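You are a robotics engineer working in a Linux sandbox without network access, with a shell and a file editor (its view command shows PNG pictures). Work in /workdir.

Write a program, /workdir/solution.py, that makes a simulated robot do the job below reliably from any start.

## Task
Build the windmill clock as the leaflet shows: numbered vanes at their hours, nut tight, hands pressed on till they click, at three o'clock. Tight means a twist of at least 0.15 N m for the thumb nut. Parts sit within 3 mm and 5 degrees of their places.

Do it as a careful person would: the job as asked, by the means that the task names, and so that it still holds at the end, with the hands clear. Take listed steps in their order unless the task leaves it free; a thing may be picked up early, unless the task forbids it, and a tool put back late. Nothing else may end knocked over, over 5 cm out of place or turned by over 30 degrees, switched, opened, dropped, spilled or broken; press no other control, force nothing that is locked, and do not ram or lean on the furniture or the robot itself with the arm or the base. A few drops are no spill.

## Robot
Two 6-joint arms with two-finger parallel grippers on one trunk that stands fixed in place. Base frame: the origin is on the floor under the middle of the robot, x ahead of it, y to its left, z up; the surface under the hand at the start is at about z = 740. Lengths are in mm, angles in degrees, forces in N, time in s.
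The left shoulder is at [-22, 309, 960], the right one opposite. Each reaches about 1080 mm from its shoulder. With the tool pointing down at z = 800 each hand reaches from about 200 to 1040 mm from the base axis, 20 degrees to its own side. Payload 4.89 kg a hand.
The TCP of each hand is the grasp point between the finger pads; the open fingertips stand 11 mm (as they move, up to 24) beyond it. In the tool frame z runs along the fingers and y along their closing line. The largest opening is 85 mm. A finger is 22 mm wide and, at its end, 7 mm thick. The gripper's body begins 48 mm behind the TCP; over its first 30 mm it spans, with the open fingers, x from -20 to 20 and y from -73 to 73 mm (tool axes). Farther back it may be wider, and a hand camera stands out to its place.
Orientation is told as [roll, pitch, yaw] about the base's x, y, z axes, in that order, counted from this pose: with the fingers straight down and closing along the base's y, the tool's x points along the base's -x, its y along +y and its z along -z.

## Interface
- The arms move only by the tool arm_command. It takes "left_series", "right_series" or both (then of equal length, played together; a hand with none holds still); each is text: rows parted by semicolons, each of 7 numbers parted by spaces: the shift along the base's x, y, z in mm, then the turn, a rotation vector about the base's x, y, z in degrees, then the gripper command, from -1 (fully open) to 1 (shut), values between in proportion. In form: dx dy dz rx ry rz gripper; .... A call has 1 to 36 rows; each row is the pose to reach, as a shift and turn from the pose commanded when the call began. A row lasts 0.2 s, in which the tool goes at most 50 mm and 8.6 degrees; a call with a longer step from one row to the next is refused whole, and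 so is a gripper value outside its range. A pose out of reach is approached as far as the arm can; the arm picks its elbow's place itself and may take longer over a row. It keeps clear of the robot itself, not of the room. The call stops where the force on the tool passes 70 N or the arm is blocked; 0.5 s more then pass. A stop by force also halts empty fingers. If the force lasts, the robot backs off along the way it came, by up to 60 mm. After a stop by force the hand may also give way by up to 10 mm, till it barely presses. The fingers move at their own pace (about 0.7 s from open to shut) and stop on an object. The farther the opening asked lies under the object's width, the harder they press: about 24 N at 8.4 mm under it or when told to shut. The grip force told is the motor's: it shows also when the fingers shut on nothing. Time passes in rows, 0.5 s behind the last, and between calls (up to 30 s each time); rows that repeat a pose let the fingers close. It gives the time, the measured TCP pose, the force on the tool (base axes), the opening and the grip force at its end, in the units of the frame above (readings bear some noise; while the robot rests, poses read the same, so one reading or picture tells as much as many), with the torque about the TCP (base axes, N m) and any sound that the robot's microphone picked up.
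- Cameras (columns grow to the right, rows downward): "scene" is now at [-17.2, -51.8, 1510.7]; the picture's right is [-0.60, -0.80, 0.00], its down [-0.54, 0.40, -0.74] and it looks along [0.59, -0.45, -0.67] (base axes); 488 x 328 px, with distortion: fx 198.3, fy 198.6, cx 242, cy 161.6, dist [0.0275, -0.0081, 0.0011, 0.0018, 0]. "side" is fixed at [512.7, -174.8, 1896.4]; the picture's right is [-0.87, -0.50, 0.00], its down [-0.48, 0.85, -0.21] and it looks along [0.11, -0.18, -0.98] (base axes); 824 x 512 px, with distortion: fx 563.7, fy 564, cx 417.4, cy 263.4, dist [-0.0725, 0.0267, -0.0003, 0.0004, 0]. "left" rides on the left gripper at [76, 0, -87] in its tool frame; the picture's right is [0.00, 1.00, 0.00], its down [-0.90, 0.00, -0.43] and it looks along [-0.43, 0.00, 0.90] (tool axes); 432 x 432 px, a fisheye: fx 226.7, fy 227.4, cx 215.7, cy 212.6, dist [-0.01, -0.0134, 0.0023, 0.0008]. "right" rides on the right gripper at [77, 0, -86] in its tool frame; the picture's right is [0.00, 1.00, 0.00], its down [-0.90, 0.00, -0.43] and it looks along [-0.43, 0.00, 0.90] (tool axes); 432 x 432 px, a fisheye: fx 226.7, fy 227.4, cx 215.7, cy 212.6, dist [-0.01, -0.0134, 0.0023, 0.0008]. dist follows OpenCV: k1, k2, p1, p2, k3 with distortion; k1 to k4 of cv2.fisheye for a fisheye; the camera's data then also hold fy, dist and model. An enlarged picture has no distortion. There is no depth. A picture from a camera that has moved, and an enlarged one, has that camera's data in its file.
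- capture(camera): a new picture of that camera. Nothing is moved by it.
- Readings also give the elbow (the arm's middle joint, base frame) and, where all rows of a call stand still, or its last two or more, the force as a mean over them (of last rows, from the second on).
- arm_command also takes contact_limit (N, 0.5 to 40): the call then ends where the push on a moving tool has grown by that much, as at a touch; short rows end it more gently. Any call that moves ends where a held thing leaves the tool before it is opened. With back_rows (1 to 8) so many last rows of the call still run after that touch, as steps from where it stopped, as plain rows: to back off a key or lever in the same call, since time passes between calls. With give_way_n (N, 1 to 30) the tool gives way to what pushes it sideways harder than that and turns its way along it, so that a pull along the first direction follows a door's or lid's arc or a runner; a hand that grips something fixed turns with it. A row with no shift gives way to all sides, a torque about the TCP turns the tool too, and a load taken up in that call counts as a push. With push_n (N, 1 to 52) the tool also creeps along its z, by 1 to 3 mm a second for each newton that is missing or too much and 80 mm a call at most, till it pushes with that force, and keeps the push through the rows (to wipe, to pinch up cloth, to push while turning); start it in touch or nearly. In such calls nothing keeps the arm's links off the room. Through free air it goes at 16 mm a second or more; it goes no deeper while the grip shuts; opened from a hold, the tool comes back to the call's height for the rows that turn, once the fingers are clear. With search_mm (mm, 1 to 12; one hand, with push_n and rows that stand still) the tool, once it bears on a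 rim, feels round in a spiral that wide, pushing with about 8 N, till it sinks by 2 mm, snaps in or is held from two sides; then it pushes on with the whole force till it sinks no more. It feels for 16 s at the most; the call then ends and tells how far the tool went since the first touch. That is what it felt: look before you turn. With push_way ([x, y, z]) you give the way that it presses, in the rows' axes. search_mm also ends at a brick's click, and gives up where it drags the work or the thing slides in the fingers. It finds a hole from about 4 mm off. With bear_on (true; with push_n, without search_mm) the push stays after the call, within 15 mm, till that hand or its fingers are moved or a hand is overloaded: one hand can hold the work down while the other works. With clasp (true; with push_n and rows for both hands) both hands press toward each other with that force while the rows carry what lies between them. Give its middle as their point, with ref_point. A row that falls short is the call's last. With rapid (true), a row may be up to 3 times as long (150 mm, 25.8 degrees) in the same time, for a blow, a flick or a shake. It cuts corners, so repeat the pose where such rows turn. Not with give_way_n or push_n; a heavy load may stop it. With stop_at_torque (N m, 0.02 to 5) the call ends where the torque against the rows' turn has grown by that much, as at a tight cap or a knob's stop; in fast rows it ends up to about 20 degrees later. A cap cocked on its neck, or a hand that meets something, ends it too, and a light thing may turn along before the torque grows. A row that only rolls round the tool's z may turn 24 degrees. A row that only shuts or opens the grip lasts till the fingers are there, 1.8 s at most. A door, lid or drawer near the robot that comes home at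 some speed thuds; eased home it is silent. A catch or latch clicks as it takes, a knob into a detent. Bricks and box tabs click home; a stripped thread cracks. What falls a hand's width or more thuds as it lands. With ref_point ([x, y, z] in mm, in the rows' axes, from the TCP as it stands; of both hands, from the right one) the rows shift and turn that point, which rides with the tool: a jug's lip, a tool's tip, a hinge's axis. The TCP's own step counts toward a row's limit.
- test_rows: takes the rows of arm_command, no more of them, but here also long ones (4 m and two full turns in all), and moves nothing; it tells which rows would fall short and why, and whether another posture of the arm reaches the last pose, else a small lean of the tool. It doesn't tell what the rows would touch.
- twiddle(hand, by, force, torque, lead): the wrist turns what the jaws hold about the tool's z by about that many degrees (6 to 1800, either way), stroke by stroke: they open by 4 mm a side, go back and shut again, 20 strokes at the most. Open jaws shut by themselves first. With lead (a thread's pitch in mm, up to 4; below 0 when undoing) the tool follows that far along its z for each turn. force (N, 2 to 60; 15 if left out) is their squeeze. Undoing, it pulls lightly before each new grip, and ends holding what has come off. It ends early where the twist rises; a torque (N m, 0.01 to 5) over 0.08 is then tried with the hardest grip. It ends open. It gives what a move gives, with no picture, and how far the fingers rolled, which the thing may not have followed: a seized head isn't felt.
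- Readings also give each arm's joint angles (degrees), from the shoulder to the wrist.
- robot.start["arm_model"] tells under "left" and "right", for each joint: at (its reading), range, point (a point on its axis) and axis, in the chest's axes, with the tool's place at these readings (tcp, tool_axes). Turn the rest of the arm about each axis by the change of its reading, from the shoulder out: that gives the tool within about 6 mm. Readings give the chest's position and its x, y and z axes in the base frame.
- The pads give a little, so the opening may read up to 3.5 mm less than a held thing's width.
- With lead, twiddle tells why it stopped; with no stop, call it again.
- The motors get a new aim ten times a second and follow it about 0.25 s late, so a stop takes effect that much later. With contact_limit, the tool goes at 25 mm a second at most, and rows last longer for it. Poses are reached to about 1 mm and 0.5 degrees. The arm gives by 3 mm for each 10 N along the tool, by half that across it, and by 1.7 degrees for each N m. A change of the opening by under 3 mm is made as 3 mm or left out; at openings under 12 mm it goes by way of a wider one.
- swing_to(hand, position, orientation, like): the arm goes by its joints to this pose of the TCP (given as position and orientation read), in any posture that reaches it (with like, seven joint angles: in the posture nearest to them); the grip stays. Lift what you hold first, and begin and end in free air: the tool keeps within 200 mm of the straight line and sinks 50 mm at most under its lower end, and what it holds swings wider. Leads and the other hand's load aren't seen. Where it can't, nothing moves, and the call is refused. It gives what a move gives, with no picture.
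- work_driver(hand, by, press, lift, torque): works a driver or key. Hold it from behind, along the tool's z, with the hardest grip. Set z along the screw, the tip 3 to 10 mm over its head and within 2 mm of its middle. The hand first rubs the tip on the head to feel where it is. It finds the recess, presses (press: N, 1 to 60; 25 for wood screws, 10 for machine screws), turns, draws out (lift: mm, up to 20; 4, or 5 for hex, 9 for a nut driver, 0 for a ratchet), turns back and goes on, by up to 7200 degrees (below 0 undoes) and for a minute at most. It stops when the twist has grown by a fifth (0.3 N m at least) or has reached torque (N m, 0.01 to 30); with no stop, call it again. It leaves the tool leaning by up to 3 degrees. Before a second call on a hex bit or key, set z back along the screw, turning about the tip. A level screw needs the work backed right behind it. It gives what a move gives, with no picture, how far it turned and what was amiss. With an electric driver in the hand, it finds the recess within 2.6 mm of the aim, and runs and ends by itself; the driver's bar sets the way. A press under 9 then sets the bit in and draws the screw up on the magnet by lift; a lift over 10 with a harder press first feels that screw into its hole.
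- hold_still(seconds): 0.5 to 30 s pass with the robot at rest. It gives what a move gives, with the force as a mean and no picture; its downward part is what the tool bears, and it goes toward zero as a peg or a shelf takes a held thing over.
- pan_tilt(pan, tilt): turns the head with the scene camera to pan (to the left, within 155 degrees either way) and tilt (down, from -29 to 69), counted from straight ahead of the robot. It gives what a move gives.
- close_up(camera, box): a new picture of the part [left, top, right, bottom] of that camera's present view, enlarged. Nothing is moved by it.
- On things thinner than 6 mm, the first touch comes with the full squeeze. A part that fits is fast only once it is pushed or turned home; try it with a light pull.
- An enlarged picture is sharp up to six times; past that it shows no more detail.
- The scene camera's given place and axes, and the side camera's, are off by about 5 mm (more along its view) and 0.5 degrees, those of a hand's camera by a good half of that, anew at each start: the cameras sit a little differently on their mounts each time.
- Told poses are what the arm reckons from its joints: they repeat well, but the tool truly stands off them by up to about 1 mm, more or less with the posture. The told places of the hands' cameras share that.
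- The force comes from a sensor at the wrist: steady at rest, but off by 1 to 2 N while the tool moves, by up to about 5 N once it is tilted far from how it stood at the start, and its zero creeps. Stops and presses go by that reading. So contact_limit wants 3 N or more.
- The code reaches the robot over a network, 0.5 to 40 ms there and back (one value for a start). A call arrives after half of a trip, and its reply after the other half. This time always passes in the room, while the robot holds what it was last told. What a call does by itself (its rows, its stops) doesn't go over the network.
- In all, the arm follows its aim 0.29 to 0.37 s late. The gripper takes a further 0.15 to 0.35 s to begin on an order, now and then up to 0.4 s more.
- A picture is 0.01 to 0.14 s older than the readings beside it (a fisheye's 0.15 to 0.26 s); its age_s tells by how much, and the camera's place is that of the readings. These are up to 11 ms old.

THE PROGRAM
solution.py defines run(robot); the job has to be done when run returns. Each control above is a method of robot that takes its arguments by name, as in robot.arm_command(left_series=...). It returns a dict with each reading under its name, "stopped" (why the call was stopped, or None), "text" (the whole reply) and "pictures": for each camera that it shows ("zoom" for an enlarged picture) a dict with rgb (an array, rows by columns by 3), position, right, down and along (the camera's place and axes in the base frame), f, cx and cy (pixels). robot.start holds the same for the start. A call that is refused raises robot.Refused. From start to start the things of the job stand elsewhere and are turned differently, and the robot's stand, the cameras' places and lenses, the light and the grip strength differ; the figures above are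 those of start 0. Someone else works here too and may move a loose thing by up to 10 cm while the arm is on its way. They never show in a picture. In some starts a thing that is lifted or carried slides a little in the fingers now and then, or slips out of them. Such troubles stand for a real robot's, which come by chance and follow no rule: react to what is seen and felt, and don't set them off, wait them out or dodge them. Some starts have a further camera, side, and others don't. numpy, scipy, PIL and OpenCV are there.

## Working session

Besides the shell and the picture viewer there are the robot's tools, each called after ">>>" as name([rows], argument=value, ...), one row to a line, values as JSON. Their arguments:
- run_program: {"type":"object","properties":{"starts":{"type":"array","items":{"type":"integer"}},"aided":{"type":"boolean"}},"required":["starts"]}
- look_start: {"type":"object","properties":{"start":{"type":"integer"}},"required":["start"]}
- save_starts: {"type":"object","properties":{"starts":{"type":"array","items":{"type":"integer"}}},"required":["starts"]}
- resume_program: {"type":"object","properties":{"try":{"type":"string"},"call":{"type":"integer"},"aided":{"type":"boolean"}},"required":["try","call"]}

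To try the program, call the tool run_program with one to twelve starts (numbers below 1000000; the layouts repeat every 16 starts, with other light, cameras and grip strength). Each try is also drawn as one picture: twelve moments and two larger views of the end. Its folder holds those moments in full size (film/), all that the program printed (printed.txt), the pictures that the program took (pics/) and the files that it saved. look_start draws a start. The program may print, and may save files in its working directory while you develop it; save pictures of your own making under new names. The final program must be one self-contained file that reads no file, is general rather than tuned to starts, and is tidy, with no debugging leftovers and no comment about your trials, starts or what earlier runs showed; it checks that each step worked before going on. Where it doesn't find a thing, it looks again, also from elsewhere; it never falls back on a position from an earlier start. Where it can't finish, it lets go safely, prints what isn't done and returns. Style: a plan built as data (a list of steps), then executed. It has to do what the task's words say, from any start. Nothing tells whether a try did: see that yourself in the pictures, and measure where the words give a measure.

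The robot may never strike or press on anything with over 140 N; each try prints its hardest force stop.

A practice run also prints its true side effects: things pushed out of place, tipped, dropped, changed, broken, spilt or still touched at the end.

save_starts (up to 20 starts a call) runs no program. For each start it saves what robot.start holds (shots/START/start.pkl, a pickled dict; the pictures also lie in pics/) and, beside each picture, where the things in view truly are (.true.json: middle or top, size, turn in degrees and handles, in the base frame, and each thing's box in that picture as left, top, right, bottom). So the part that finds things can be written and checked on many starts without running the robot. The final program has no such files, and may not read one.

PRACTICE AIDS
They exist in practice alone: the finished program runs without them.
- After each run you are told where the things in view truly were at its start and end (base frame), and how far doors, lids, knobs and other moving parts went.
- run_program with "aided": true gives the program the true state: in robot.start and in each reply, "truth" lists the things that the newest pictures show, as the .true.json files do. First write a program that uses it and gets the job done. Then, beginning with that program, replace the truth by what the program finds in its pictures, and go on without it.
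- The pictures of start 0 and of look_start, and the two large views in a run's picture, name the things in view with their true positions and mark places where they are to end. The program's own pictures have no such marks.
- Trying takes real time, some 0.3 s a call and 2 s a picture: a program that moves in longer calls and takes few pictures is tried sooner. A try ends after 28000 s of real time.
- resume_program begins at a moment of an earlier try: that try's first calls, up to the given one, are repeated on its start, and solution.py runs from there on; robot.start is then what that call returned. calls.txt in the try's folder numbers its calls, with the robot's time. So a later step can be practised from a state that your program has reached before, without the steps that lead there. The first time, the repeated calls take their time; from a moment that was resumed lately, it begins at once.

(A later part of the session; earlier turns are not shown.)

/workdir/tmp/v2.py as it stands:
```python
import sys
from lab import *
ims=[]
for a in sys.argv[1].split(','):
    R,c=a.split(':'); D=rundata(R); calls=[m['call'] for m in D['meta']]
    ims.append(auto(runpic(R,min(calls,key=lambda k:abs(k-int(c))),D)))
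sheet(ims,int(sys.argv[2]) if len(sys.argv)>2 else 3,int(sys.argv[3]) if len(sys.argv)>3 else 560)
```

```bash
cd /workdir && grep -n "^#28[3] " runs/036_start0/log.txt; awk '/STEP 11/{f=1} f' runs/036_start0/log.txt | head -75 | grep -v "pic " | cut -c1-190 | sed -n '9,62p'; echo; awk '/STEP 18/{f=1} f' runs/036_start18/log.txt | head -62 | grep -v "pic " | cut -c1-190 | sed -n '8,62p'
```

```text
371:#283 pic right measure_load<measure_both
#200 t310/469 arm_ r take<bring {'contact_limit': 7} (926.3 -109.3 774.8) (0.0 -6.2 58.6) w 56.1 F (-0.2 0.3 -0.1) Mz 0.0  
#201 t312/473 arm_ r set_opening<take  (926.3 -109.4 775.0) (0.0 -6.2 58.5) w 40.0 F (-0.0 0.3 -0.1) Mz 0.01  
#202 t316/480 arm_ r carry<bring  (815.4 -321.7 818.6) (-2.7 0.7 -87.8) w 40.0 F (0.2 0.4 -0.4) Mz 0.01  
#203 t319/483 arm_ r carry<bring  (757.4 -433.0 813.0) (0.4 -6.2 -164.8) w 40.0 F (0.0 0.7 -0.3) Mz 0.03  
     fit measure_load 264 0.68 [738.6 -438.7 788.4 | yaw 15.5 lean 0.4] (-2.0 -0.3 -0.0 0.0 -0.0 0.3)
     fit track_wheel 4074 0.52 [652.0 -460.6 750.3 | yaw -45.2 lean 0.0] (0.5 0.9 -0.0 -0.0 0.0 -0.1)
     fit track_wheel 4074 0.24 [651.9 -460.0 750.3 | yaw -53.8 lean 0.0] (0.4 1.5 -0.0 0.0 0.0 -0.8)
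     fit track_wheel 4074 0.22 [651.8 -460.1 750.3 | yaw -50.2 lean 0.0] (0.3 1.4 -0.0 -0.0 0.0 -1.1)
     fit track_wheel 4074 0.28 [651.6 -460.7 750.3 | yaw -43.0 lean 0.0] (0.1 0.8 0.0 0.0 -0.0 -1.9)
     fit track_wheel 4074 0.20 [651.9 -460.3 750.3 | yaw -37.9 lean 0.0] (0.4 1.2 -0.0 -0.0 -0.0 -0.8)
#206 t322/488 arm_ r line_up<bring  (759.7 -431.6 813.4) (-0.2 -7.2 -165.4) w 40.0 F (-0.9 0.7 -0.5) Mz 0.03  
     fit measure_load 264 0.78 [741.2 -437.2 788.8 | yaw 14.9 lean 0.2] (0.5 -0.2 -0.0 -0.0 0.0 0.0)
     fit track_wheel 4074 0.54 [652.3 -460.2 750.3 | yaw -45.3 lean 0.0] (0.3 0.4 -0.0 -0.0 0.0 -0.1)
     fit track_wheel 4074 0.25 [652.0 -459.9 750.3 | yaw -54.0 lean 0.0] (-0.1 0.7 -0.0 0.0 0.0 -0.8)
     fit track_wheel 4074 0.24 [651.8 -460.2 750.3 | yaw -49.4 lean 0.0] (-0.3 0.4 0.0 0.0 0.0 -0.2)
     fit track_wheel 4074 0.28 [651.6 -460.7 750.3 | yaw -42.8 lean 0.0] (-0.4 -0.1 -0.0 0.0 0.0 -1.6)
     fit track_wheel 4074 0.21 [652.0 -460.1 750.3 | yaw -38.4 lean 0.0] (-0.0 0.5 -0.0 0.0 -0.0 -1.3)
#209 t326/496 arm_ r settle<set_vane {'contact_limit': 9} (759.6 -431.8 794.7) (-0.1 -7.3 -165.4) w 40.0 F (-3.1 -1.4 2.6) Mz 0.05  
  == settle -0.2 cpu 0.0
#210 t328/501 arm_ r set_opening<let_go  (759.5 -431.8 794.7) (-0.2 -7.3 -165.4) w 48.8 F (-0.4 0.2 -0.0) Mz 0.04  
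#211 t330/502 arm_ r let_go<release  (765.8 -430.0 838.0) (-0.2 -7.3 -165.4) w 48.8 F (-0.1 0.4 -0.6) Mz 0.01  
     fit track_wheel 4074 0.59 [652.5 -460.4 750.3 | yaw -45.1 lean 0.0] (0.2 -0.2 -0.0 0.0 -0.0 0.2)
STEP 12 set vane (plain at 11) call 213
  == choose (('plain', 11), '[1022.7 -180.9 752.7 | yaw -43.9 lean 16.6]', 'right', '[-25.7 -5.8 24.0 | yaw -12.7 lean 39.7]', 68.55, 29, 41, np.False_) cpu 0.0
#214 t336/508 arm_ r approach<take  (872.6 -290.4 875.9) (-9.1 -13.0 -17.6) w 40.7 F (-0.3 0.2 -0.3) Mz 0.0  
#215 t340/512 arm_ r approach<take  (979.8 -151.7 875.5) (-6.8 34.9 125.6) w 40.7 F (0.5 0.8 0.2) Mz -0.07  
#216 t341/513 arm_ r approach<take  (984.9 -144.2 812.9) (-1.6 36.4 135.1) w 40.7 F (0.5 0.6 0.8) Mz -0.07  
  == examine ('plain', '[1026.4 -180.4 745.6 | yaw -44.7 lean 18.2]', np.float64(0.76), '(3.7 0.5 -7.1 -3.2 -1.5 -0.8)') cpu 0.2
  == choose None cpu 0.0
#219 t348/519 arm_ r view<inspect  (974.6 -178.5 903.9) (-8.0 -19.4 -7.1) w 40.7 F (0.8 0.5 -0.5) Mz -0.05  
#220 t352/523 arm_ r view<inspect  (965.0 -210.4 930.9) (3.6 9.5 -144.7) w 40.7 F (0.3 0.2 -0.4) Mz 0.0  
  == examine ('plain', '[1026.7 -179.3 747.4 | yaw -44.6 lean 14.6]', np.float64(0.78), '(0.3 1.0 1.9 4.1 -0.5 0.2)') cpu 0.3
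  == choose None cpu 0.0
  == raking ('right', '[1046.7 -158.8 769.9 | yaw -134.6 lean 36.0]', '(-49.1 -49.9 0.0)') cpu 0.3
#223 t358/530 arm_ r rake<approach  (1018.0 -181.0 888.3) (21.0 -21.0 -4.1) w 0.0 F (0.6 0.4 -0.6) Mz 0.02  
#224 t361/532 arm_ r rake<approach  (1034.4 -171.4 794.0) (-0.1 -36.1 45.6) w 0.0 F (0.6 0.4 0.3) Mz 0.04  
#225 t363/535 arm_ r rake<approach {'contact_limit': 5} (1046.5 -159.1 769.0) (-0.1 -36.0 45.6) w 0.0 F (0.5 0.5 0.1) Mz 0.03  
#226 t366/542 arm_ r rake<approach {'contact_limit': 8} (1023.8 -183.4 770.4) (-0.1 -35.9 45.5) w 0.0 F (1.2 -0.3 1.4) Mz 0.09  STOP stopped in row 9 (right hand): the force on the tool chan
#227 t367/545 arm_ r rake<approach  (1009.9 -197.0 798.3) (-0.1 -36.1 45.6) w 0.0 F (1.0 0.3 -0.3) Mz 0.05  
#228 t371/549 arm_ r view<survey  (849.5 -247.5 1153.6) (8.6 -5.2 -45.8) w 0.0 F (0.4 -0.4 -0.4) Mz 0.01  
     fit survey 834 0.77 [647.0 -460.8 750.4 | yaw -45.4 lean 0.0] (-1.8 -1.7 -0.0 -0.0 0.0 -0.1)
  == survey ((np.float64(19.948415193078052), np.float64(350.0), 0), [('minute hand', '[399.4 -792.9 750.4 | yaw -177.6 lean 0.0]', np.float64(0.86)), ('nut', '[309.7 -714.1 750.4 | yaw -47.
  == choose None cpu 0.0
#234 t384/574 arm_ r view<inspect  (965.1 -224.5 938.7) (6.7 7.7 -125.5) w 0.0 F (0.2 0.0 -0.2) Mz 0.01  
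  == examine ('plain', '[1020.1 -185.5 746.4 | yaw -53.4 lean 22.0]', np.float64(0.75), '(3.2 1.0 -5.6 -2.1 0.5 -0.5)') cpu 0.2
  == choose None cpu 0.0
  == raking ('right', '[1038.0 -163.1 768.5 | yaw 51.6 lean 36.0]', '(-43.4 -54.9 0.0)') cpu 0.3
#237 t387/579 arm_ r rake<approach  (1027.8 -176.9 792.6) (-0.1 35.9 -128.3) w 0.0 F (1.0 0.6 0.1) Mz 0.05  
#238 t390/582 arm_ r rake<approach {'contact_limit': 5} (1038.8 -162.9 768.3) (-0.2 35.9 -128.4) w 0.0 F (0.8 0.5 -0.2) Mz 0.08  
#239 t392/589 arm_ r rake<approach {'contact_limit': 8} (1022.8 -183.7 768.5) (-0.1 35.9 -128.4) w 0.0 F (0.7 0.6 -0.5) Mz 0.03  STOP stopped in row 8 (right hand): the force on the tool cha
#240 t393/594 arm_ r rake<approach  (1009.7 -199.0 796.7) (0.0 36.0 -128.4) w 0.0 F (0.7 0.6 -0.5) Mz 0.04  
#241 t397/598 arm_ r view<survey  (847.7 -249.4 1153.3) (8.7 -5.3 -45.8) w 0.0 F (-0.1 0.0 -0.9) Mz -0.01  

#387 t663/1301 arm_ r carry<bring  (787.9 34.2 856.9) (0.1 -0.1 -89.0) w 17.2 F (-0.3 0.6 0.0) Mz 0.0  
     fit measure_load 215 0.56 [789.0 35.7 831.5 | yaw -89.0 lean 0.0] (0.9 0.7 -0.0 0.0 0.0 0.5)
     fit track_wheel 5032 0.71 [787.2 35.3 749.2 | yaw -0.5 lean 0.0] (-0.4 0.4 -0.0 0.0 0.0 0.0)
#390 t665/1305 arm_ r line_up<bring  (786.5 34.0 856.6) (0.1 -0.1 -89.8) w 17.2 F (-0.1 0.7 -0.2) Mz 0.0  
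     fit measure_load 215 0.63 [787.8 35.3 831.2 | yaw -89.7 lean 0.0] (0.2 -0.3 -0.0 0.0 -0.0 0.1)
     fit track_wheel 5032 0.73 [787.2 35.3 749.2 | yaw -0.5 lean 0.0] (-0.0 0.1 -0.0 0.0 0.0 0.0)
#393 t670/1313 arm_ r settle<press_hand {'contact_limit': 9} (786.7 33.9 833.1) (0.2 -0.1 -89.8) w 17.2 F (-1.2 0.1 4.6) Mz 0.01  
  == settle 1.1 cpu 0.0
     fit measure_load 215 0.63 [787.7 35.4 807.7 | yaw -89.8 lean 0.1] (-0.4 0.1 -0.0 0.0 0.0 -0.1)
     fit track_wheel 5032 0.67 [787.1 35.5 749.2 | yaw -0.5 lean 0.0] (-0.1 0.1 -0.0 0.0 0.0 0.0)
  == point (0.5 -0.0 1.1 0.0 -0.1 0.7) cpu 0.3
#396 t672/1322 arm_ r push_home<press_hand  (786.7 34.0 833.1) (0.2 -0.1 -89.8) w 17.2 F (-2.3 -0.2 7.2) Mz 0.01  
#397 t673/1326 arm_ r push_home<press_hand  (786.7 34.0 833.0) (0.2 -0.1 -89.8) w 17.2 F (-2.8 -0.9 10.7) Mz 0.0  
#398 t674/1329 arm_ r push_home<press_hand  (786.7 34.0 833.0) (0.2 -0.1 -89.8) w 17.2 F (-3.7 -1.2 14.5) Mz 0.01  
#399 t675/1333 arm_ r push_home<press_hand  (786.5 33.9 831.9) (0.2 -0.1 -89.8) w 17.2 F (-5.7 -2.4 17.6) Mz 0.02 snap 
#400 t676/1336 arm_ r push_home<press_hand  (786.5 33.9 832.0) (0.1 -0.1 -89.8) w 17.2 F (-0.4 0.6 0.9) Mz 0.01  
#401 t678/1338 arm_ r set_opening<let_go  (786.5 33.9 832.0) (0.1 -0.1 -89.8) w 26.5 F (-0.2 0.7 0.3) Mz 0.01  
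#402 t679/1339 arm_ r let_go<press_hand  (786.5 33.9 877.3) (0.2 -0.1 -89.8) w 26.5 F (-0.4 0.8 -0.2) Mz -0.01  
STEP 19 press hand (minute hand at 12) call 402
  == choose (('minute hand', 12), '[844.5 -424.6 740.1 | yaw -5.0 lean 0.0]', 'right', '[0.0 1.0 28.7 | yaw 90.0 lean 12.0]', 19.1, 18, 34, np.True_) cpu 0.0
#403 t683/1343 arm_ r approach<take  (845.5 -415.0 813.2) (0.0 -12.1 -94.0) w 34.0 F (-0.6 0.2 0.6) Mz 0.03  
  == examine ('minute hand', '[844.9 -424.2 740.2 | yaw -4.8 lean 0.0]', np.float64(0.79), '(0.4 0.4 0.1 -0.0 -0.0 0.1)') cpu 0.2
#406 t685/1346 arm_ r take<bring  (845.9 -418.7 792.2) (0.0 -12.1 -94.0) w 34.5 F (-0.6 0.6 0.2) Mz 0.04  
#407 t687/1349 arm_ r take<bring {'contact_limit': 7} (845.3 -423.3 768.8) (0.0 -12.1 -94.0) w 34.5 F (-0.4 0.0 0.3) Mz 0.04  
#408 t688/1352 arm_ r set_opening<take  (845.3 -423.3 768.8) (0.0 -12.1 -94.0) w 17.2 F (-0.4 0.5 0.2) Mz 0.03  
#409 t693/1359 arm_ r carry<bring  (787.8 36.7 859.8) (-0.1 -12.1 -88.9) w 17.2 F (-0.6 0.5 0.0) Mz 0.04  
     fit measure_load 264 0.52 [788.3 38.3 831.3 | yaw 0.9 lean 0.0] (0.8 2.7 -0.0 0.0 0.0 0.6)
     fit track_wheel 5247 0.71 [787.4 35.3 749.1 | yaw -0.5 lean 0.0] (0.3 -0.2 -0.0 -0.0 0.0 0.0)
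#412 t696/1364 arm_ r line_up<bring  (786.8 33.7 859.7) (-0.1 -12.1 -89.4) w 17.2 F (-0.6 0.7 -0.2) Mz 0.04  
     fit measure_load 264 0.57 [787.7 35.1 831.2 | yaw 0.3 lean 0.1] (0.5 -0.3 -0.0 0.0 0.0 -0.0)
     fit track_wheel 5247 0.70 [787.4 35.2 749.1 | yaw -0.5 lean 0.0] (-0.0 -0.1 -0.0 -0.0 0.0 0.0)
#415 t699/1371 arm_ r settle<press_hand {'contact_limit': 9} (787.2 33.5 855.9) (0.0 -12.1 -89.4) w 17.2 F (-0.4 0.4 0.6) Mz 0.01  STOP stopped in row 6 (right hand): the force on the tool c
#416 t700/1375 arm_ r settle<press_hand {'contact_limit': 9} (787.1 33.5 855.9) (0.0 -12.1 -89.4) w 17.2 F (-0.5 0.6 1.4) Mz 0.01  STOP stopped in row 5 (right hand): the force on the tool c
#417 t704/1386 arm_ r settle<press_hand {'push_n': 9, 'push_way': [0, 0, -1], 'search_mm': 3} (786.9 35.3 849.3) (0.0 -12.2 -89.4) w 17.2 F (-1.9 0.5 6.7) Mz 0.05  STOP stopped in row 2 (rig
   text: the right tool went since the first touch: [-0.1, 1.6, -6.8]
#418 t705/1389 arm_ r settle<press_hand  (786.4 33.9 859.0) (0.0 -12.1 -90.2) w 17.2 F (-0.5 0.7 -0.1) Mz 0.04  
     fit measure_load 264 0.57 [787.8 35.4 830.5 | yaw 0.1 lean 0.0] (0.4 -0.0 -0.0 0.0 0.0 0.5)
     fit track_wheel 5247 0.73 [787.5 34.4 749.1 | yaw -0.5 lean 0.0] (0.2 -0.8 -0.0 -0.0 0.0 0.0)
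#421 t708/1395 arm_ r settle<press_hand {'contact_limit': 9} (786.9 33.2 854.4) (0.0 -12.1 -90.7) w 17.2 F (-0.5 0.5 0.0) Mz 0.01  STOP stopped in row 5 (right hand): the force on the tool c
#422 t710/1400 arm_ r settle<press_hand {'contact_limit': 9} (786.7 33.6 848.9) (0.1 -12.0 -90.7) w 17.2 F (-1.4 2.1 7.6) Mz 0.03  
#423 t727/1463 arm_ r settle<press_hand {'push_n': 9, 'push_way': [0, 0, -1], 'search_mm': 3} (785.7 31.0 849.1) (0.6 -12.0 -91.8) w 17.2 F (0.3 0.4 8.1) Mz 0.03  
   text: the right tool went since the first touch: [-1.3, -2.4, 0.0]
#424 t728/1466 arm_ r settle<press_hand  (782.7 32.5 859.4) (0.2 -12.1 -90.7) w 17.2 F (-0.5 0.5 0.1) Mz 0.02  
     fit measure_load 264 0.55 [783.4 33.3 830.7 | yaw -0.5 lean 0.2] (-0.8 -0.5 -0.0 0.0 0.0 -0.1)
     fit track_wheel 5247 0.37 [785.0 31.3 749.1 | yaw -1.6 lean 0.0] (-2.5 -3.1 0.0 0.0 0.0 -1.1)
     fit track_wheel 5247 0.13 [786.9 34.5 749.1 | yaw -8.6 lean 0.0] (-0.6 0.0 -0.0 -0.0 0.0 -0.1)
```

```bash
cd /workdir && for d in runs/03[256]_*; do echo -n "$d: "; awk '/^STEP/{s=$0} /settle<press_hand/{n++} /== settle/ && s~/press hand/{printf "%s[%d]:%s  ", (s~/minute/?"min":"hour"), n, $3; n=0} END{print ""}' $d/log.txt; done; awk '/STEP 19/{f=1} f' runs/036_start18/log.txt | grep -v "pic \|fit tr" | cut -c1-190 | sed -n '24,70p'
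```

```text
runs/032_start0: hour[3]:-2.4  min[3]:-0.5  
runs/032_start1: 
runs/032_start10: hour[1]:1.2  min[1]:0.8  
runs/032_start13: hour[1]:1.0  min[1]:1.1  
runs/032_start14: hour[1]:0.6  min[1]:2.6  
runs/032_start5: hour[1]:1.3  min[1]:1.3  
runs/032_start6: hour[1]:1.1  
runs/032_start7: hour[2]:1.1  min[3]:0.7  
runs/035_start11: hour[1]:1.1  min[1]:0.8  
runs/035_start12: hour[1]:1.1  min[1]:1.0  
runs/035_start15: hour[1]:0.9  min[1]:0.8  
runs/035_start2: 
runs/035_start3: hour[1]:0.8  min[1]:0.9  
runs/035_start4: hour[1]:1.1  min[1]:1.1  
runs/035_start6: hour[1]:1.0  min[1]:0.8  
runs/035_start8: hour[1]:0.8  min[1]:0.9  
runs/035_start9: hour[1]:0.9  min[1]:1.0  
runs/036_start0: hour[3]:-2.3  min[1]:0.1  
runs/036_start17: 
runs/036_start18: hour[1]:1.1  min[11]:-1.5  
runs/036_start2: hour[1]:1.1  min[1]:0.9  
runs/036_start21: hour[1]:1.1  min[1]:1.0  
runs/036_start23: hour[2]:0.6  min[1]:0.7  
runs/036_start26: hour[1]:1.1  min[1]:1.0  
runs/036_start29: hour[3]:-2.8  min[1]:0.9  
runs/036_start30: 
runs/036_start6: hour[1]:1.2  min[1]:1.2  
PRINT press hand (minute hand at 12): the wheel is not where it was
  == free_spot [735.9 215.6 749.2 | yaw -179.8 lean 0.0] cpu 0.3
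#427 t735/1481 arm_ r carry<set_down  (746.1 178.1 816.8) (4.4 -5.7 52.0) w 17.2 F (0.0 0.8 0.2) Mz 0.02  
#428 t738/1485 arm_ r carry<set_down  (737.0 216.4 796.4) (-0.3 -12.3 89.9) w 17.2 F (0.0 0.7 0.3) Mz 0.0  
#429 t740/1491 arm_ r set_down<free_hand {'contact_limit': 4} (736.7 216.3 780.0) (0.0 -12.3 89.8) w 17.2 F (0.4 1.0 1.3) Mz 0.0  STOP stopped in row 9 (right hand): the force on the tool ch
#430 t741/1493 arm_ r set_opening<let_go  (736.6 216.3 779.9) (0.1 -12.3 89.8) w 26.0 F (0.4 0.8 0.6) Mz 0.0  
#431 t742/1496 arm_ r let_go<set_down  (736.3 207.1 824.0) (-0.2 -12.0 89.8) w 26.0 F (0.2 0.7 -0.2) Mz -0.02  
#432 t744/1498 arm_ r view<find_wheel  (787.0 68.2 959.0) (-0.1 -0.2 89.8) w 26.0 F (-0.4 0.8 0.3) Mz -0.01  
  == find_wheel [784.6 30.9 749.1 | yaw -1.9 lean 0.0] cpu 2.2
STEP 19 press hand (minute hand at 12) call 434
  == choose (('minute hand', 12), '[735.9 215.6 749.2 | yaw -179.8 lean 0.0]', 'right', '[2.5 -0.0 26.5 | yaw -0.0 lean 6.0]', 1.7999999999999998, 18, 34, np.True_) cpu 0.0
#435 t752/1509 arm_ r approach<take  (728.5 215.4 820.2) (-0.3 -6.1 0.1) w 34.0 F (0.0 0.5 0.6) Mz -0.02  
  == examine ('minute hand', '[737.4 216.8 749.2 | yaw 179.4 lean 0.0]', np.float64(0.91), '(1.4 1.2 0.0 0.0 -0.0 -0.8)') cpu 0.0
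#438 t754/1513 arm_ r take<bring  (731.7 217.4 800.0) (-0.3 -6.1 -0.4) w 34.0 F (0.3 0.7 0.3) Mz 0.02  
#439 t756/1515 arm_ r take<bring {'contact_limit': 7} (734.3 217.2 775.2) (-0.3 -6.1 -0.4) w 34.0 F (0.1 0.7 0.5) Mz 0.0  
#440 t757/1518 arm_ r set_opening<take  (734.3 217.2 775.3) (-0.3 -6.1 -0.4) w 17.9 F (0.1 0.8 0.6) Mz 0.01  
#441 t762/1526 arm_ r carry<bring  (778.5 62.9 858.6) (1.7 -3.3 147.0) w 17.9 F (-0.1 0.8 -0.1) Mz -0.03  
#442 t764/1529 arm_ r carry<bring  (787.1 30.6 857.2) (-0.6 -6.0 178.2) w 17.9 F (0.0 1.0 0.1) Mz 0.01  
     fit measure_load 264 0.19 [786.4 32.3 831.0 | yaw -0.7 lean 0.3] (2.3 1.0 0.0 0.0 -0.0 1.3)
#445 t766/1533 arm_ r line_up<bring  (787.9 31.4 859.6) (1.6 -5.8 174.2) w 17.9 F (0.0 1.2 -0.3) Mz 0.01  
     fit measure_load 264 0.69 [784.8 31.1 831.1 | yaw -1.6 lean 0.2] (0.6 0.4 0.0 -0.0 -0.0 0.4)
#448 t770/1541 arm_ r settle<press_hand {'contact_limit': 9} (786.7 31.1 850.1) (1.5 -5.8 173.7) w 17.9 F (-0.1 1.3 1.0) Mz -0.01  STOP stopped in row 7 (right hand): the force on the tool c
#449 t771/1545 arm_ r settle<press_hand {'contact_limit': 9} (786.5 31.1 849.9) (1.5 -5.8 173.7) w 17.9 F (-0.8 0.9 0.9) Mz -0.01  STOP stopped in row 4 (right hand): the force on the tool c
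#450 t774/1554 arm_ r settle<press_hand {'push_n': 9, 'push_way': [0, 0, -1], 'search_mm': 3} (786.1 31.4 844.1) (1.4 -5.8 173.7) w 17.9 F (-2.2 0.3 6.3) Mz 0.03  STOP stopped in row 2 (righ
   text: the right tool went since the first touch: [-0.4, 0.0, -5.7]
  == settle -1.5 cpu 0.0
     fit measure_load 264 0.68 [782.9 31.0 815.7 | yaw -1.9 lean 0.3] (-0.2 -0.0 0.0 -0.0 -0.0 0.2)
  == point (-2.0 0.2 -1.5 0.3 -0.1 -0.0) cpu 0.4
#453 t777/1563 arm_ r push_home<press_hand  (786.1 31.4 843.9) (1.3 -5.7 173.8) w 17.9 F (-1.1 0.1 6.0) Mz 0.03  
#454 t778/1567 arm_ r push_home<press_hand  (786.1 31.4 843.8) (1.3 -5.7 173.8) w 17.9 F (-1.5 -0.1 8.0) Mz 0.03  
#455 t779/1570 arm_ r push_home<press_hand  (786.1 31.4 843.6) (1.3 -5.7 173.8) w 17.9 F (-2.3 -0.6 11.8) Mz 0.03  
#456 t780/1574 arm_ r push_home<press_hand  (785.6 31.4 842.6) (1.2 -5.7 173.7) w 17.9 F (-3.0 -0.9 14.1) Mz 0.01 snap 
#457 t781/1579 arm_ r push_home<press_hand  (785.7 31.4 842.6) (1.1 -5.8 173.7) w 17.9 F (-0.3 -0.1 2.8) Mz 0.0  
#458 t783/1581 arm_ r set_opening<let_go  (786.0 31.2 842.2) (1.4 -5.7 173.6) w 26.9 F (-0.1 0.7 0.9) Mz 0.02  
#459 t784/1582 arm_ r let_go<press_hand  (790.4 31.7 886.7) (1.4 -5.7 173.6) w 26.9 F (-0.3 0.9 -0.3) Mz -0.02  
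STEP 20 check parts call 459
#460 t788/1587 arm_ r view<amiss  (779.7 5.7 930.9) (1.3 -15.4 28.6) w 26.9 F (0.4 1.0 0.7) Mz -0.03  
#461 t790/1588 arm_ r view<amiss  (777.5 0.1 940.8) (11.2 -16.6 -3.4) w 26.9 F (0.7 0.9 0.3) Mz -0.01  
  == amiss [] cpu 0.7
END 21 call 478
#479 t795/1605 arm_ r park<withdraw  (440.3 -356.8 1029.0) (0.2 0.0 0.0) w 26.9 F (0.2 1.3 0.2) Mz -0.01  
PRINT reached step 21 of 21 calls 479 t 795.4 real 1604
```

```bash
cd /workdir && sed -n '322,380p' runs/036_start0/log.txt | grep -v "pic " | cut -c1-200; python3 - 036_start0:218,036_start0:222,036_start0:236 3 540 < tmp/v2.py
```

```text
#241 t397/598 arm_ r view<survey  (847.7 -249.4 1153.3) (8.7 -5.3 -45.8) w 0.0 F (-0.1 0.0 -0.9) Mz -0.01  
     fit survey 834 0.78 [646.0 -461.7 750.4 | yaw -45.4 lean 0.0] (-1.0 -1.0 -0.0 -0.0 0.0 0.0)
  == survey ((np.float64(19.73930094108931), np.float64(350.0), 0), [('minute hand', '[399.4 -792.9 750.4 | yaw -177.6 lean 0.0]', np.float64(0.86)), ('nut', '[309.7 -714.1 750.4 | yaw -47.7 lean 0.0]
  == choose None cpu 0.0
#247 t411/623 arm_ r view<inspect  (965.1 -228.0 938.5) (6.5 7.8 -125.4) w 0.0 F (0.4 0.4 0.3) Mz -0.01  
  == examine ('plain', '[1020.1 -189.4 746.9 | yaw -53.3 lean 22.8]', np.float64(0.72), '(2.9 0.5 -5.0 -2.4 0.4 -0.6)') cpu 0.2
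  == choose None cpu 0.0
  == raking ('right', '[1044.0 -171.3 768.9 | yaw -143.3 lean 30.0]', '(-56.1 -41.8 0.0)') cpu 0.3
#250 t417/632 arm_ r rake<approach  (1026.7 -184.1 880.6) (7.4 -27.2 20.3) w 0.0 F (0.5 -0.2 -0.2) Mz 0.03  
#251 t419/634 arm_ r rake<approach  (1032.7 -179.6 794.7) (0.0 -30.2 36.6) w 0.0 F (1.1 0.1 0.2) Mz 0.07  
#252 t421/636 arm_ r rake<approach {'contact_limit': 5} (1044.9 -171.4 768.3) (0.1 -30.1 36.5) w 0.0 F (0.5 0.1 0.0) Mz 0.05  
#253 t423/642 arm_ r rake<approach {'contact_limit': 8} (1024.4 -185.6 768.6) (-0.1 -30.4 36.7) w 0.0 F (0.6 0.2 -0.4) Mz 0.03  STOP stopped in row 7 (right hand): the force on the tool changed by as 
#254 t424/644 arm_ r rake<approach  (1010.3 -196.7 798.9) (0.2 -30.0 36.5) w 0.0 F (0.7 0.3 -0.5) Mz 0.02  
#255 t428/648 arm_ r view<survey  (846.5 -251.2 1153.2) (8.7 -5.2 -46.0) w 0.0 F (0.4 0.5 -0.7) Mz -0.01  
     fit survey 834 0.86 [643.7 -463.3 750.4 | yaw -45.4 lean 0.0] (-2.3 -1.6 -0.0 -0.0 0.0 -0.0)
  == survey ((np.float64(20.60319391292296), np.float64(350.0), 0), [('plain', '[989.8 -212.9 750.4 | yaw -52.3 lean 0.0]', np.float64(0.9)), ('minute hand', '[399.4 -792.9 750.4 | yaw -177.6 lean 0.0
  == choose (('plain', 11), '[989.8 -212.9 750.4 | yaw -52.3 lean 0.0]', 'right', '[1.7 0.0 26.2 | yaw -0.0 lean 36.0]', 18.799999999999997, 37, 53, np.False_) cpu 0.0
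#261 t443/673 arm_ r approach<take  (952.3 -203.7 923.6) (-17.6 25.1 93.4) w 52.8 F (0.3 0.3 -0.2) Mz -0.03  
#262 t445/675 arm_ r approach<take  (975.0 -193.0 812.8) (0.2 35.9 127.9) w 52.8 F (0.5 0.5 0.0) Mz -0.06  
  == examine ('plain', '[990.9 -212.7 750.4 | yaw -52.2 lean 0.0]', np.float64(0.92), '(1.1 0.3 -0.0 0.0 -0.0 0.1)') cpu 0.0
#265 t447/678 arm_ r take<bring  (983.2 -202.6 795.7) (0.1 35.9 127.9) w 52.8 F (0.2 0.6 -0.1) Mz -0.05  
#266 t449/679 arm_ r take<bring {'contact_limit': 7} (992.0 -214.1 776.4) (0.1 35.9 127.9) w 52.8 F (0.2 0.9 0.3) Mz -0.06  
#267 t451/684 arm_ r set_opening<take  (992.0 -214.1 776.4) (0.1 35.9 127.8) w 36.3 F (0.3 0.6 0.1) Mz -0.05  
  == free_spot [857.0 -309.3 750.3 | yaw 14.6 lean 0.0] cpu 0.3
#268 t456/691 arm_ r carry<set_down  (929.1 -259.3 835.3) (-5.5 -29.5 -9.6) w 36.3 F (0.8 0.3 -0.8) Mz -0.05  
#269 t460/696 arm_ r carry<set_down  (865.8 -303.7 804.8) (12.5 32.9 -146.1) w 36.1 F (1.0 0.8 0.0) Mz -0.01  
#270 t461/698 arm_ r carry<set_down  (858.4 -308.8 794.7) (0.3 35.9 -165.3) w 36.1 F (1.1 0.4 -0.2) Mz 0.02  
#271 t464/703 arm_ r set_down<bring {'contact_limit': 4} (858.6 -308.7 776.3) (0.3 35.9 -165.2) w 36.1 F (0.5 0.2 0.9) Mz 0.04  STOP stopped in row 10 (right hand): the force on the tool changed by as
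#272 t466/706 arm_ r set_opening<let_go  (858.6 -308.7 776.3) (0.3 35.9 -165.2) w 46.0 F (0.9 0.2 0.1) Mz 0.04  
#273 t467/708 arm_ r let_go<set_down  (833.6 -315.7 812.3) (0.3 35.9 -165.2) w 46.0 F (0.9 0.0 -0.1) Mz 0.03  
  == choose (('plain', 11), '[857.0 -309.3 750.3 | yaw 14.6 lean 0.0]', 'right', '[15.0 0.0 23.7 | yaw 180.0 lean 0.0]', 0.0, 40, 56, np.True_) cpu 0.0
#274 t472/712 arm_ r approach<take  (863.3 -307.3 875.6) (4.8 -5.9 -22.7) w 56.1 F (0.0 0.1 -0.6) Mz 0.02  
#275 t474/714 arm_ r approach<take  (871.4 -305.1 818.6) (0.3 0.0 14.9) w 56.1 F (-0.4 0.1 0.0) Mz 0.01  
  == examine ('plain', '[856.3 -310.5 750.4 | yaw 14.4 lean 0.0]', np.float64(0.9), '(-0.7 -1.2 0.1 0.0 -0.0 -0.2)') cpu 0.0
#278 t476/717 arm_ r take<bring  (870.8 -306.5 798.5) (0.3 0.0 14.8) w 56.1 F (-0.5 0.1 0.0) Mz 0.01  
#279 t478/719 arm_ r take<bring {'contact_limit': 7} (870.5 -306.3 774.4) (0.3 0.0 14.8) w 56.1 F (-0.3 0.2 0.1) Mz 0.0  
#280 t480/723 arm_ r set_opening<take  (870.5 -306.3 774.4) (0.3 0.0 14.9) w 39.6 F (-0.0 0.1 -0.1) Mz 0.0  
#281 t483/727 arm_ r carry<bring  (755.4 -487.7 812.5) (0.4 0.0 -14.4) w 39.6 F (0.2 0.3 -0.6) Mz -0.01  
     fit measure_load 264 0.73 [740.5 -484.7 788.4 | yaw -15.5 lean 0.2] (-0.6 -0.4 -0.0 0.0 0.0 -0.4)
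     fit track_wheel 4338 0.17 [651.4 -462.0 750.3 | yaw -45.3 lean 0.0] (-1.1 -1.6 0.0 -0.0 -0.0 -0.2)
     fit track_wheel 4338 0.13 [652.6 -461.4 750.3 | yaw -53.1 lean 0.0] (0.1 -1.1 -0.0 -0.0 0.0 -0.0)
     fit track_wheel 4338 0.18 [652.6 -460.0 750.3 | yaw -48.8 lean 0.0] (0.1 0.4 0.0 -0.0 -0.0 0.3)
     fit track_wheel 4338 0.15 [653.4 -460.8 750.3 | yaw -41.3 lean 0.0] (0.9 -0.4 0.0 -0.0 -0.0 -0.2)
     fit track_wheel 4338 0.14 [652.7 -460.2 750.3 | yaw -37.7 lean 0.0] (0.2 0.2 0.0 -0.0 -0.0 -0.6)
PRINT set vane (plain at 11): the wheel is not where it was
  == free_spot [856.1 -422.4 750.3 | yaw 74.6 lean 0.0] cpu 0.3
#284 t489/736 arm_ r carry<set_down  (858.8 -407.0 792.6) (0.1 -0.1 75.4) w 39.6 F (0.0 0.0 -0.7) Mz 0.01  
```

View /workdir/tmp/a.png

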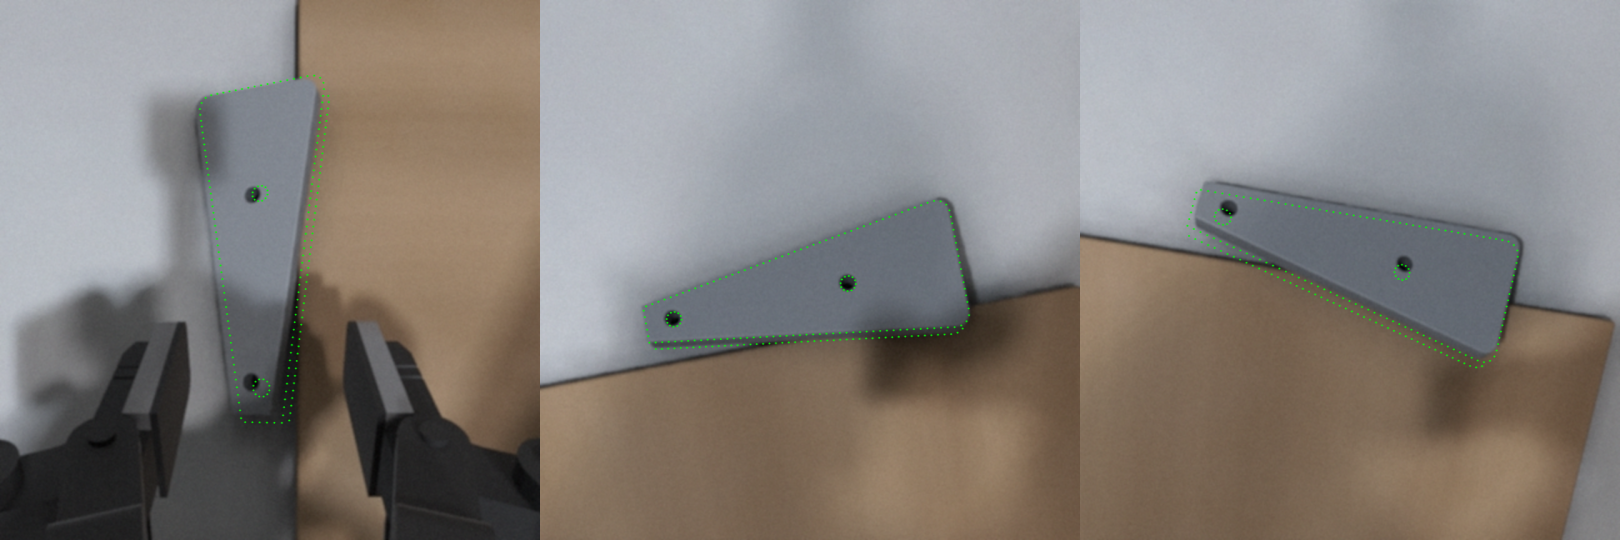

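```bash
cd /workdir && grep -B12 "PRINT set vane" runs/036_start23/log.txt | grep -E "choose|examine |take|carry|PRINT" | cut -c1-220; grep -B12 "PRINT set vane" runs/036_start2/log.txt | grep -E "choose|examine |take|carry|PRINT" | cut -c1-220; cat tmp/p1s.sh; cat tmp/p1.py
```

```text
  == choose (('plain', 1), '[750.8 -231.2 749.7 | yaw 0.2 lean 0.0]', 'right', '[19.5 0.0 25.1 | yaw 180.0 lean 12.0]', 5.85, 42, 58, np.True_) cpu 0.1
#100 t166/263 arm_ r approach<take  (760.8 -231.4 818.7) (0.0 -11.9 0.1) w 58.3 F (-0.7 0.1 0.0) Mz -0.01  
  == examine ('plain', '[750.4 -231.0 749.3 | yaw 0.2 lean 1.0]', np.float64(0.87), '(-0.3 0.2 -0.4 -1.0 -0.1 0.0)') cpu 0.2
#103 t169/267 arm_ r take<bring  (764.4 -229.8 798.0) (-1.1 -12.0 0.3) w 58.3 F (-0.4 -0.2 -0.3) Mz -0.01  
#104 t170/269 arm_ r take<bring {'contact_limit': 7} (769.7 -230.3 775.1) (-1.2 -12.0 0.3) w 58.7 F (-0.5 0.4 1.2) Mz -0.01  
#105 t172/272 arm_ r set_opening<take  (770.2 -230.3 774.6) (-0.8 -12.0 0.3) w 0.0 F (-0.7 0.5 1.2) Mz -0.02  
#106 t174/274 arm_ r set_opening<take  (770.1 -230.2 774.6) (-0.8 -12.0 0.3) w 58.0 F (-0.6 0.3 0.1) Mz -0.03  
#107 t175/276 arm_ r take<bring  (759.8 -230.0 818.7) (-0.8 -12.0 0.3) w 58.0 F (0.3 0.3 -0.1) Mz -0.02  
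PRINT set vane (plain at 1): the fingers did not get hold of the plain
  == choose (('plain', 4), '[742.7 -301.8 748.3 | yaw 12.7 lean 0.0]', 'right', '[15.0 0.0 23.7 | yaw 180.0 lean 0.0]', 0.0, 40, 56, np.True_) cpu 0.0
#156 t253/384 arm_ r approach<take  (757.3 -298.6 816.9) (0.0 -0.2 12.6) w 55.4 F (0.0 0.1 -0.2) Mz 0.0  
  == examine ('plain', '[741.5 -301.3 748.3 | yaw 12.6 lean 0.0]', np.float64(0.85), '(-1.1 0.5 0.0 0.0 -0.0 -0.0)') cpu 0.0
#159 t255/387 arm_ r take<bring  (756.1 -297.6 796.3) (0.0 -0.1 12.6) w 55.4 F (-0.6 -0.2 0.2) Mz -0.01  
#160 t257/389 arm_ r take<bring {'contact_limit': 7} (756.1 -297.6 772.1) (0.0 -0.2 12.6) w 55.4 F (-0.4 -0.3 0.2) Mz 0.01  
#161 t258/392 arm_ r set_opening<take  (756.2 -297.6 772.2) (0.0 -0.2 12.6) w 40.0 F (-0.4 -0.3 0.4) Mz 0.02  
#162 t260/394 arm_ r carry<bring  (761.6 -256.0 791.9) (-0.2 0.2 -17.0) w 0.0 F (-0.6 -0.3 0.1) Mz 0.0  STOP stopped in row 5 (right hand): the held thing left the tool; the commanded pose is now the measured one
PRINT set vane (plain at 4): the plain slipped or met something on its way
  == choose (('plain', 11), '[968.8 509.9 743.1 | yaw -67.5 lean 13.0]', 'left', '[-7.2 -7.0 22.9 | yaw 3.8 lean 21.5]', 53.35, 32, 44, np.False_) cpu 0.0
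#202 t318/469 arm_ l approach<take  (963.8 506.7 810.6) (-5.2 -10.9 113.5) w 44.4 F (-0.3 -1.0 -0.3) Mz 0.03  
  == examine ('plain', '[968.9 509.1 744.0 | yaw -68.4 lean 13.6]', np.float64(0.66), '(0.1 -0.9 0.9 -0.9 0.1 -0.9)') cpu 1.1
#205 t322/474 arm_ l take<bring  (964.1 511.4 791.2) (-4.7 -10.0 112.9) w 44.4 F (0.0 -1.0 -0.3) Mz 0.03  
#206 t323/475 arm_ l take<bring {'contact_limit': 7} (964.4 516.3 767.5) (-4.8 -10.0 112.9) w 44.4 F (0.2 -1.1 0.3) Mz 0.05  
#207 t325/478 arm_ l set_opening<take  (964.5 516.2 768.0) (-4.8 -10.0 112.5) w 32.9 F (0.0 -1.0 0.4) Mz 0.03  
#208 t330/486 arm_ l carry<set_down  (898.4 318.3 797.8) (-2.9 -9.1 -37.5) w 32.9 F (-0.1 0.0 0.5) Mz -0.02  
#209 t332/488 arm_ l carry<set_down  (888.4 288.7 799.2) (0.1 -12.0 -60.1) w 0.0 F (-0.7 0.3 1.1) Mz 0.0  STOP stopped in row 5 (left hand): the held thing left the tool; the commanded pose is now the measured one
PRINT set vane (plain at 11): the plain slipped or met something on its way
python3 < tmp/p1.py 2>&1 | python3 -c "
import sys,re
for l in sys.stdin:
    s=l.strip()
    items=re.split(r' \| (?=[a-zA-Z]+[0-9]+:|draw)',s)
    print(items[0][:140]); print('     ','\n      '.join(i for i in items[1:] if 'RELAY' in i or 'RAKE' in i or 'NONE' in i or re.search(r'p(3[0-9]|4[0-9]|5[0-9])',i)))
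"
from lab import *
L=pickle.load(open('tmp/layouts.pkl','rb'))
RP,RW=Arm.pose,Arm.width
def plan(n,parts,wheel,board,only=None):
    J=Job(FakeRobot(n)); S=J.scene; S.wheel,S.board=wheel,board; S.loose=[Part(k,p) for k,p in parts]
    out=[]; t0=time.time()
    for step,kind,hour in [s for s in PLAN if s.kind and s.action!='tighten_nut']:
        if step=='set_vane' and hour==3:
            sh=lambda arm: arm.SPARE_REACH+2-arm.posture(S.wheel@shift(z=110)@DOWN).spare
            arm=S.arms[0]
            if sh(arm)>0:
                out.append('draw %.0f %s'%(sh(arm),ps(inv(S.wheel)@J.planner.rim_grasp(arm)))); S.wheel=shift(*(sh(arm)+2)*unit((arm.base-S.wheel[:3,3])*(1,1,0)))@S.wheel
        part,arm,g,direct=J.planner.choose(kind,hour)
        if g is None:
            try: a,t,s=J.planner.raking(part); out.append(f'{kind}{hour}:RAKE {a.side} {ps(t)} {s.round()}')
            except Trouble as e: out.append(f'{kind}{hour}:NONE')
            S.loose.remove(part); continue
        S.working=arm; S.loose.remove(part)
        s=f'{kind[:3]}{hour}:{arm.side[0]} x{(g.tool@shift(z=fingertip(g.width)))[0,3]:.0f} p{lean(g.tool):.0f} c{g.cost:.0f}'
        if not direct:
            Arm.pose=property(lambda s:s._p); Arm.width=property(lambda s:s._w)
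            arm._p=part.pose@g.tool; arm._w=g.width
            t1=time.time()
            try:
                spot=J.planner.free_spot(Load(arm,kind,hour,inv(g.tool)))
                S.loose.append(Part(kind,spot)); part,arm,g,direct=J.planner.choose(kind,hour); S.loose.remove(part)
                s+=f' RELAY{ps(inv(board)@spot)} {time.time()-t1:.1f}s {arm.side[0]} p{lean(g.tool):.0f} {direct}'
            except Trouble as e: s+=' RELAY '+str(e)
            Arm.pose,Arm.width=RP,RW
        S.mounted.append((kind,hour)); out.append(s)
    print(n,ps(wheel),'%.1fs'%(time.time()-t0),' | '.join(out))
for n in L: plan(n,*L[n])
```

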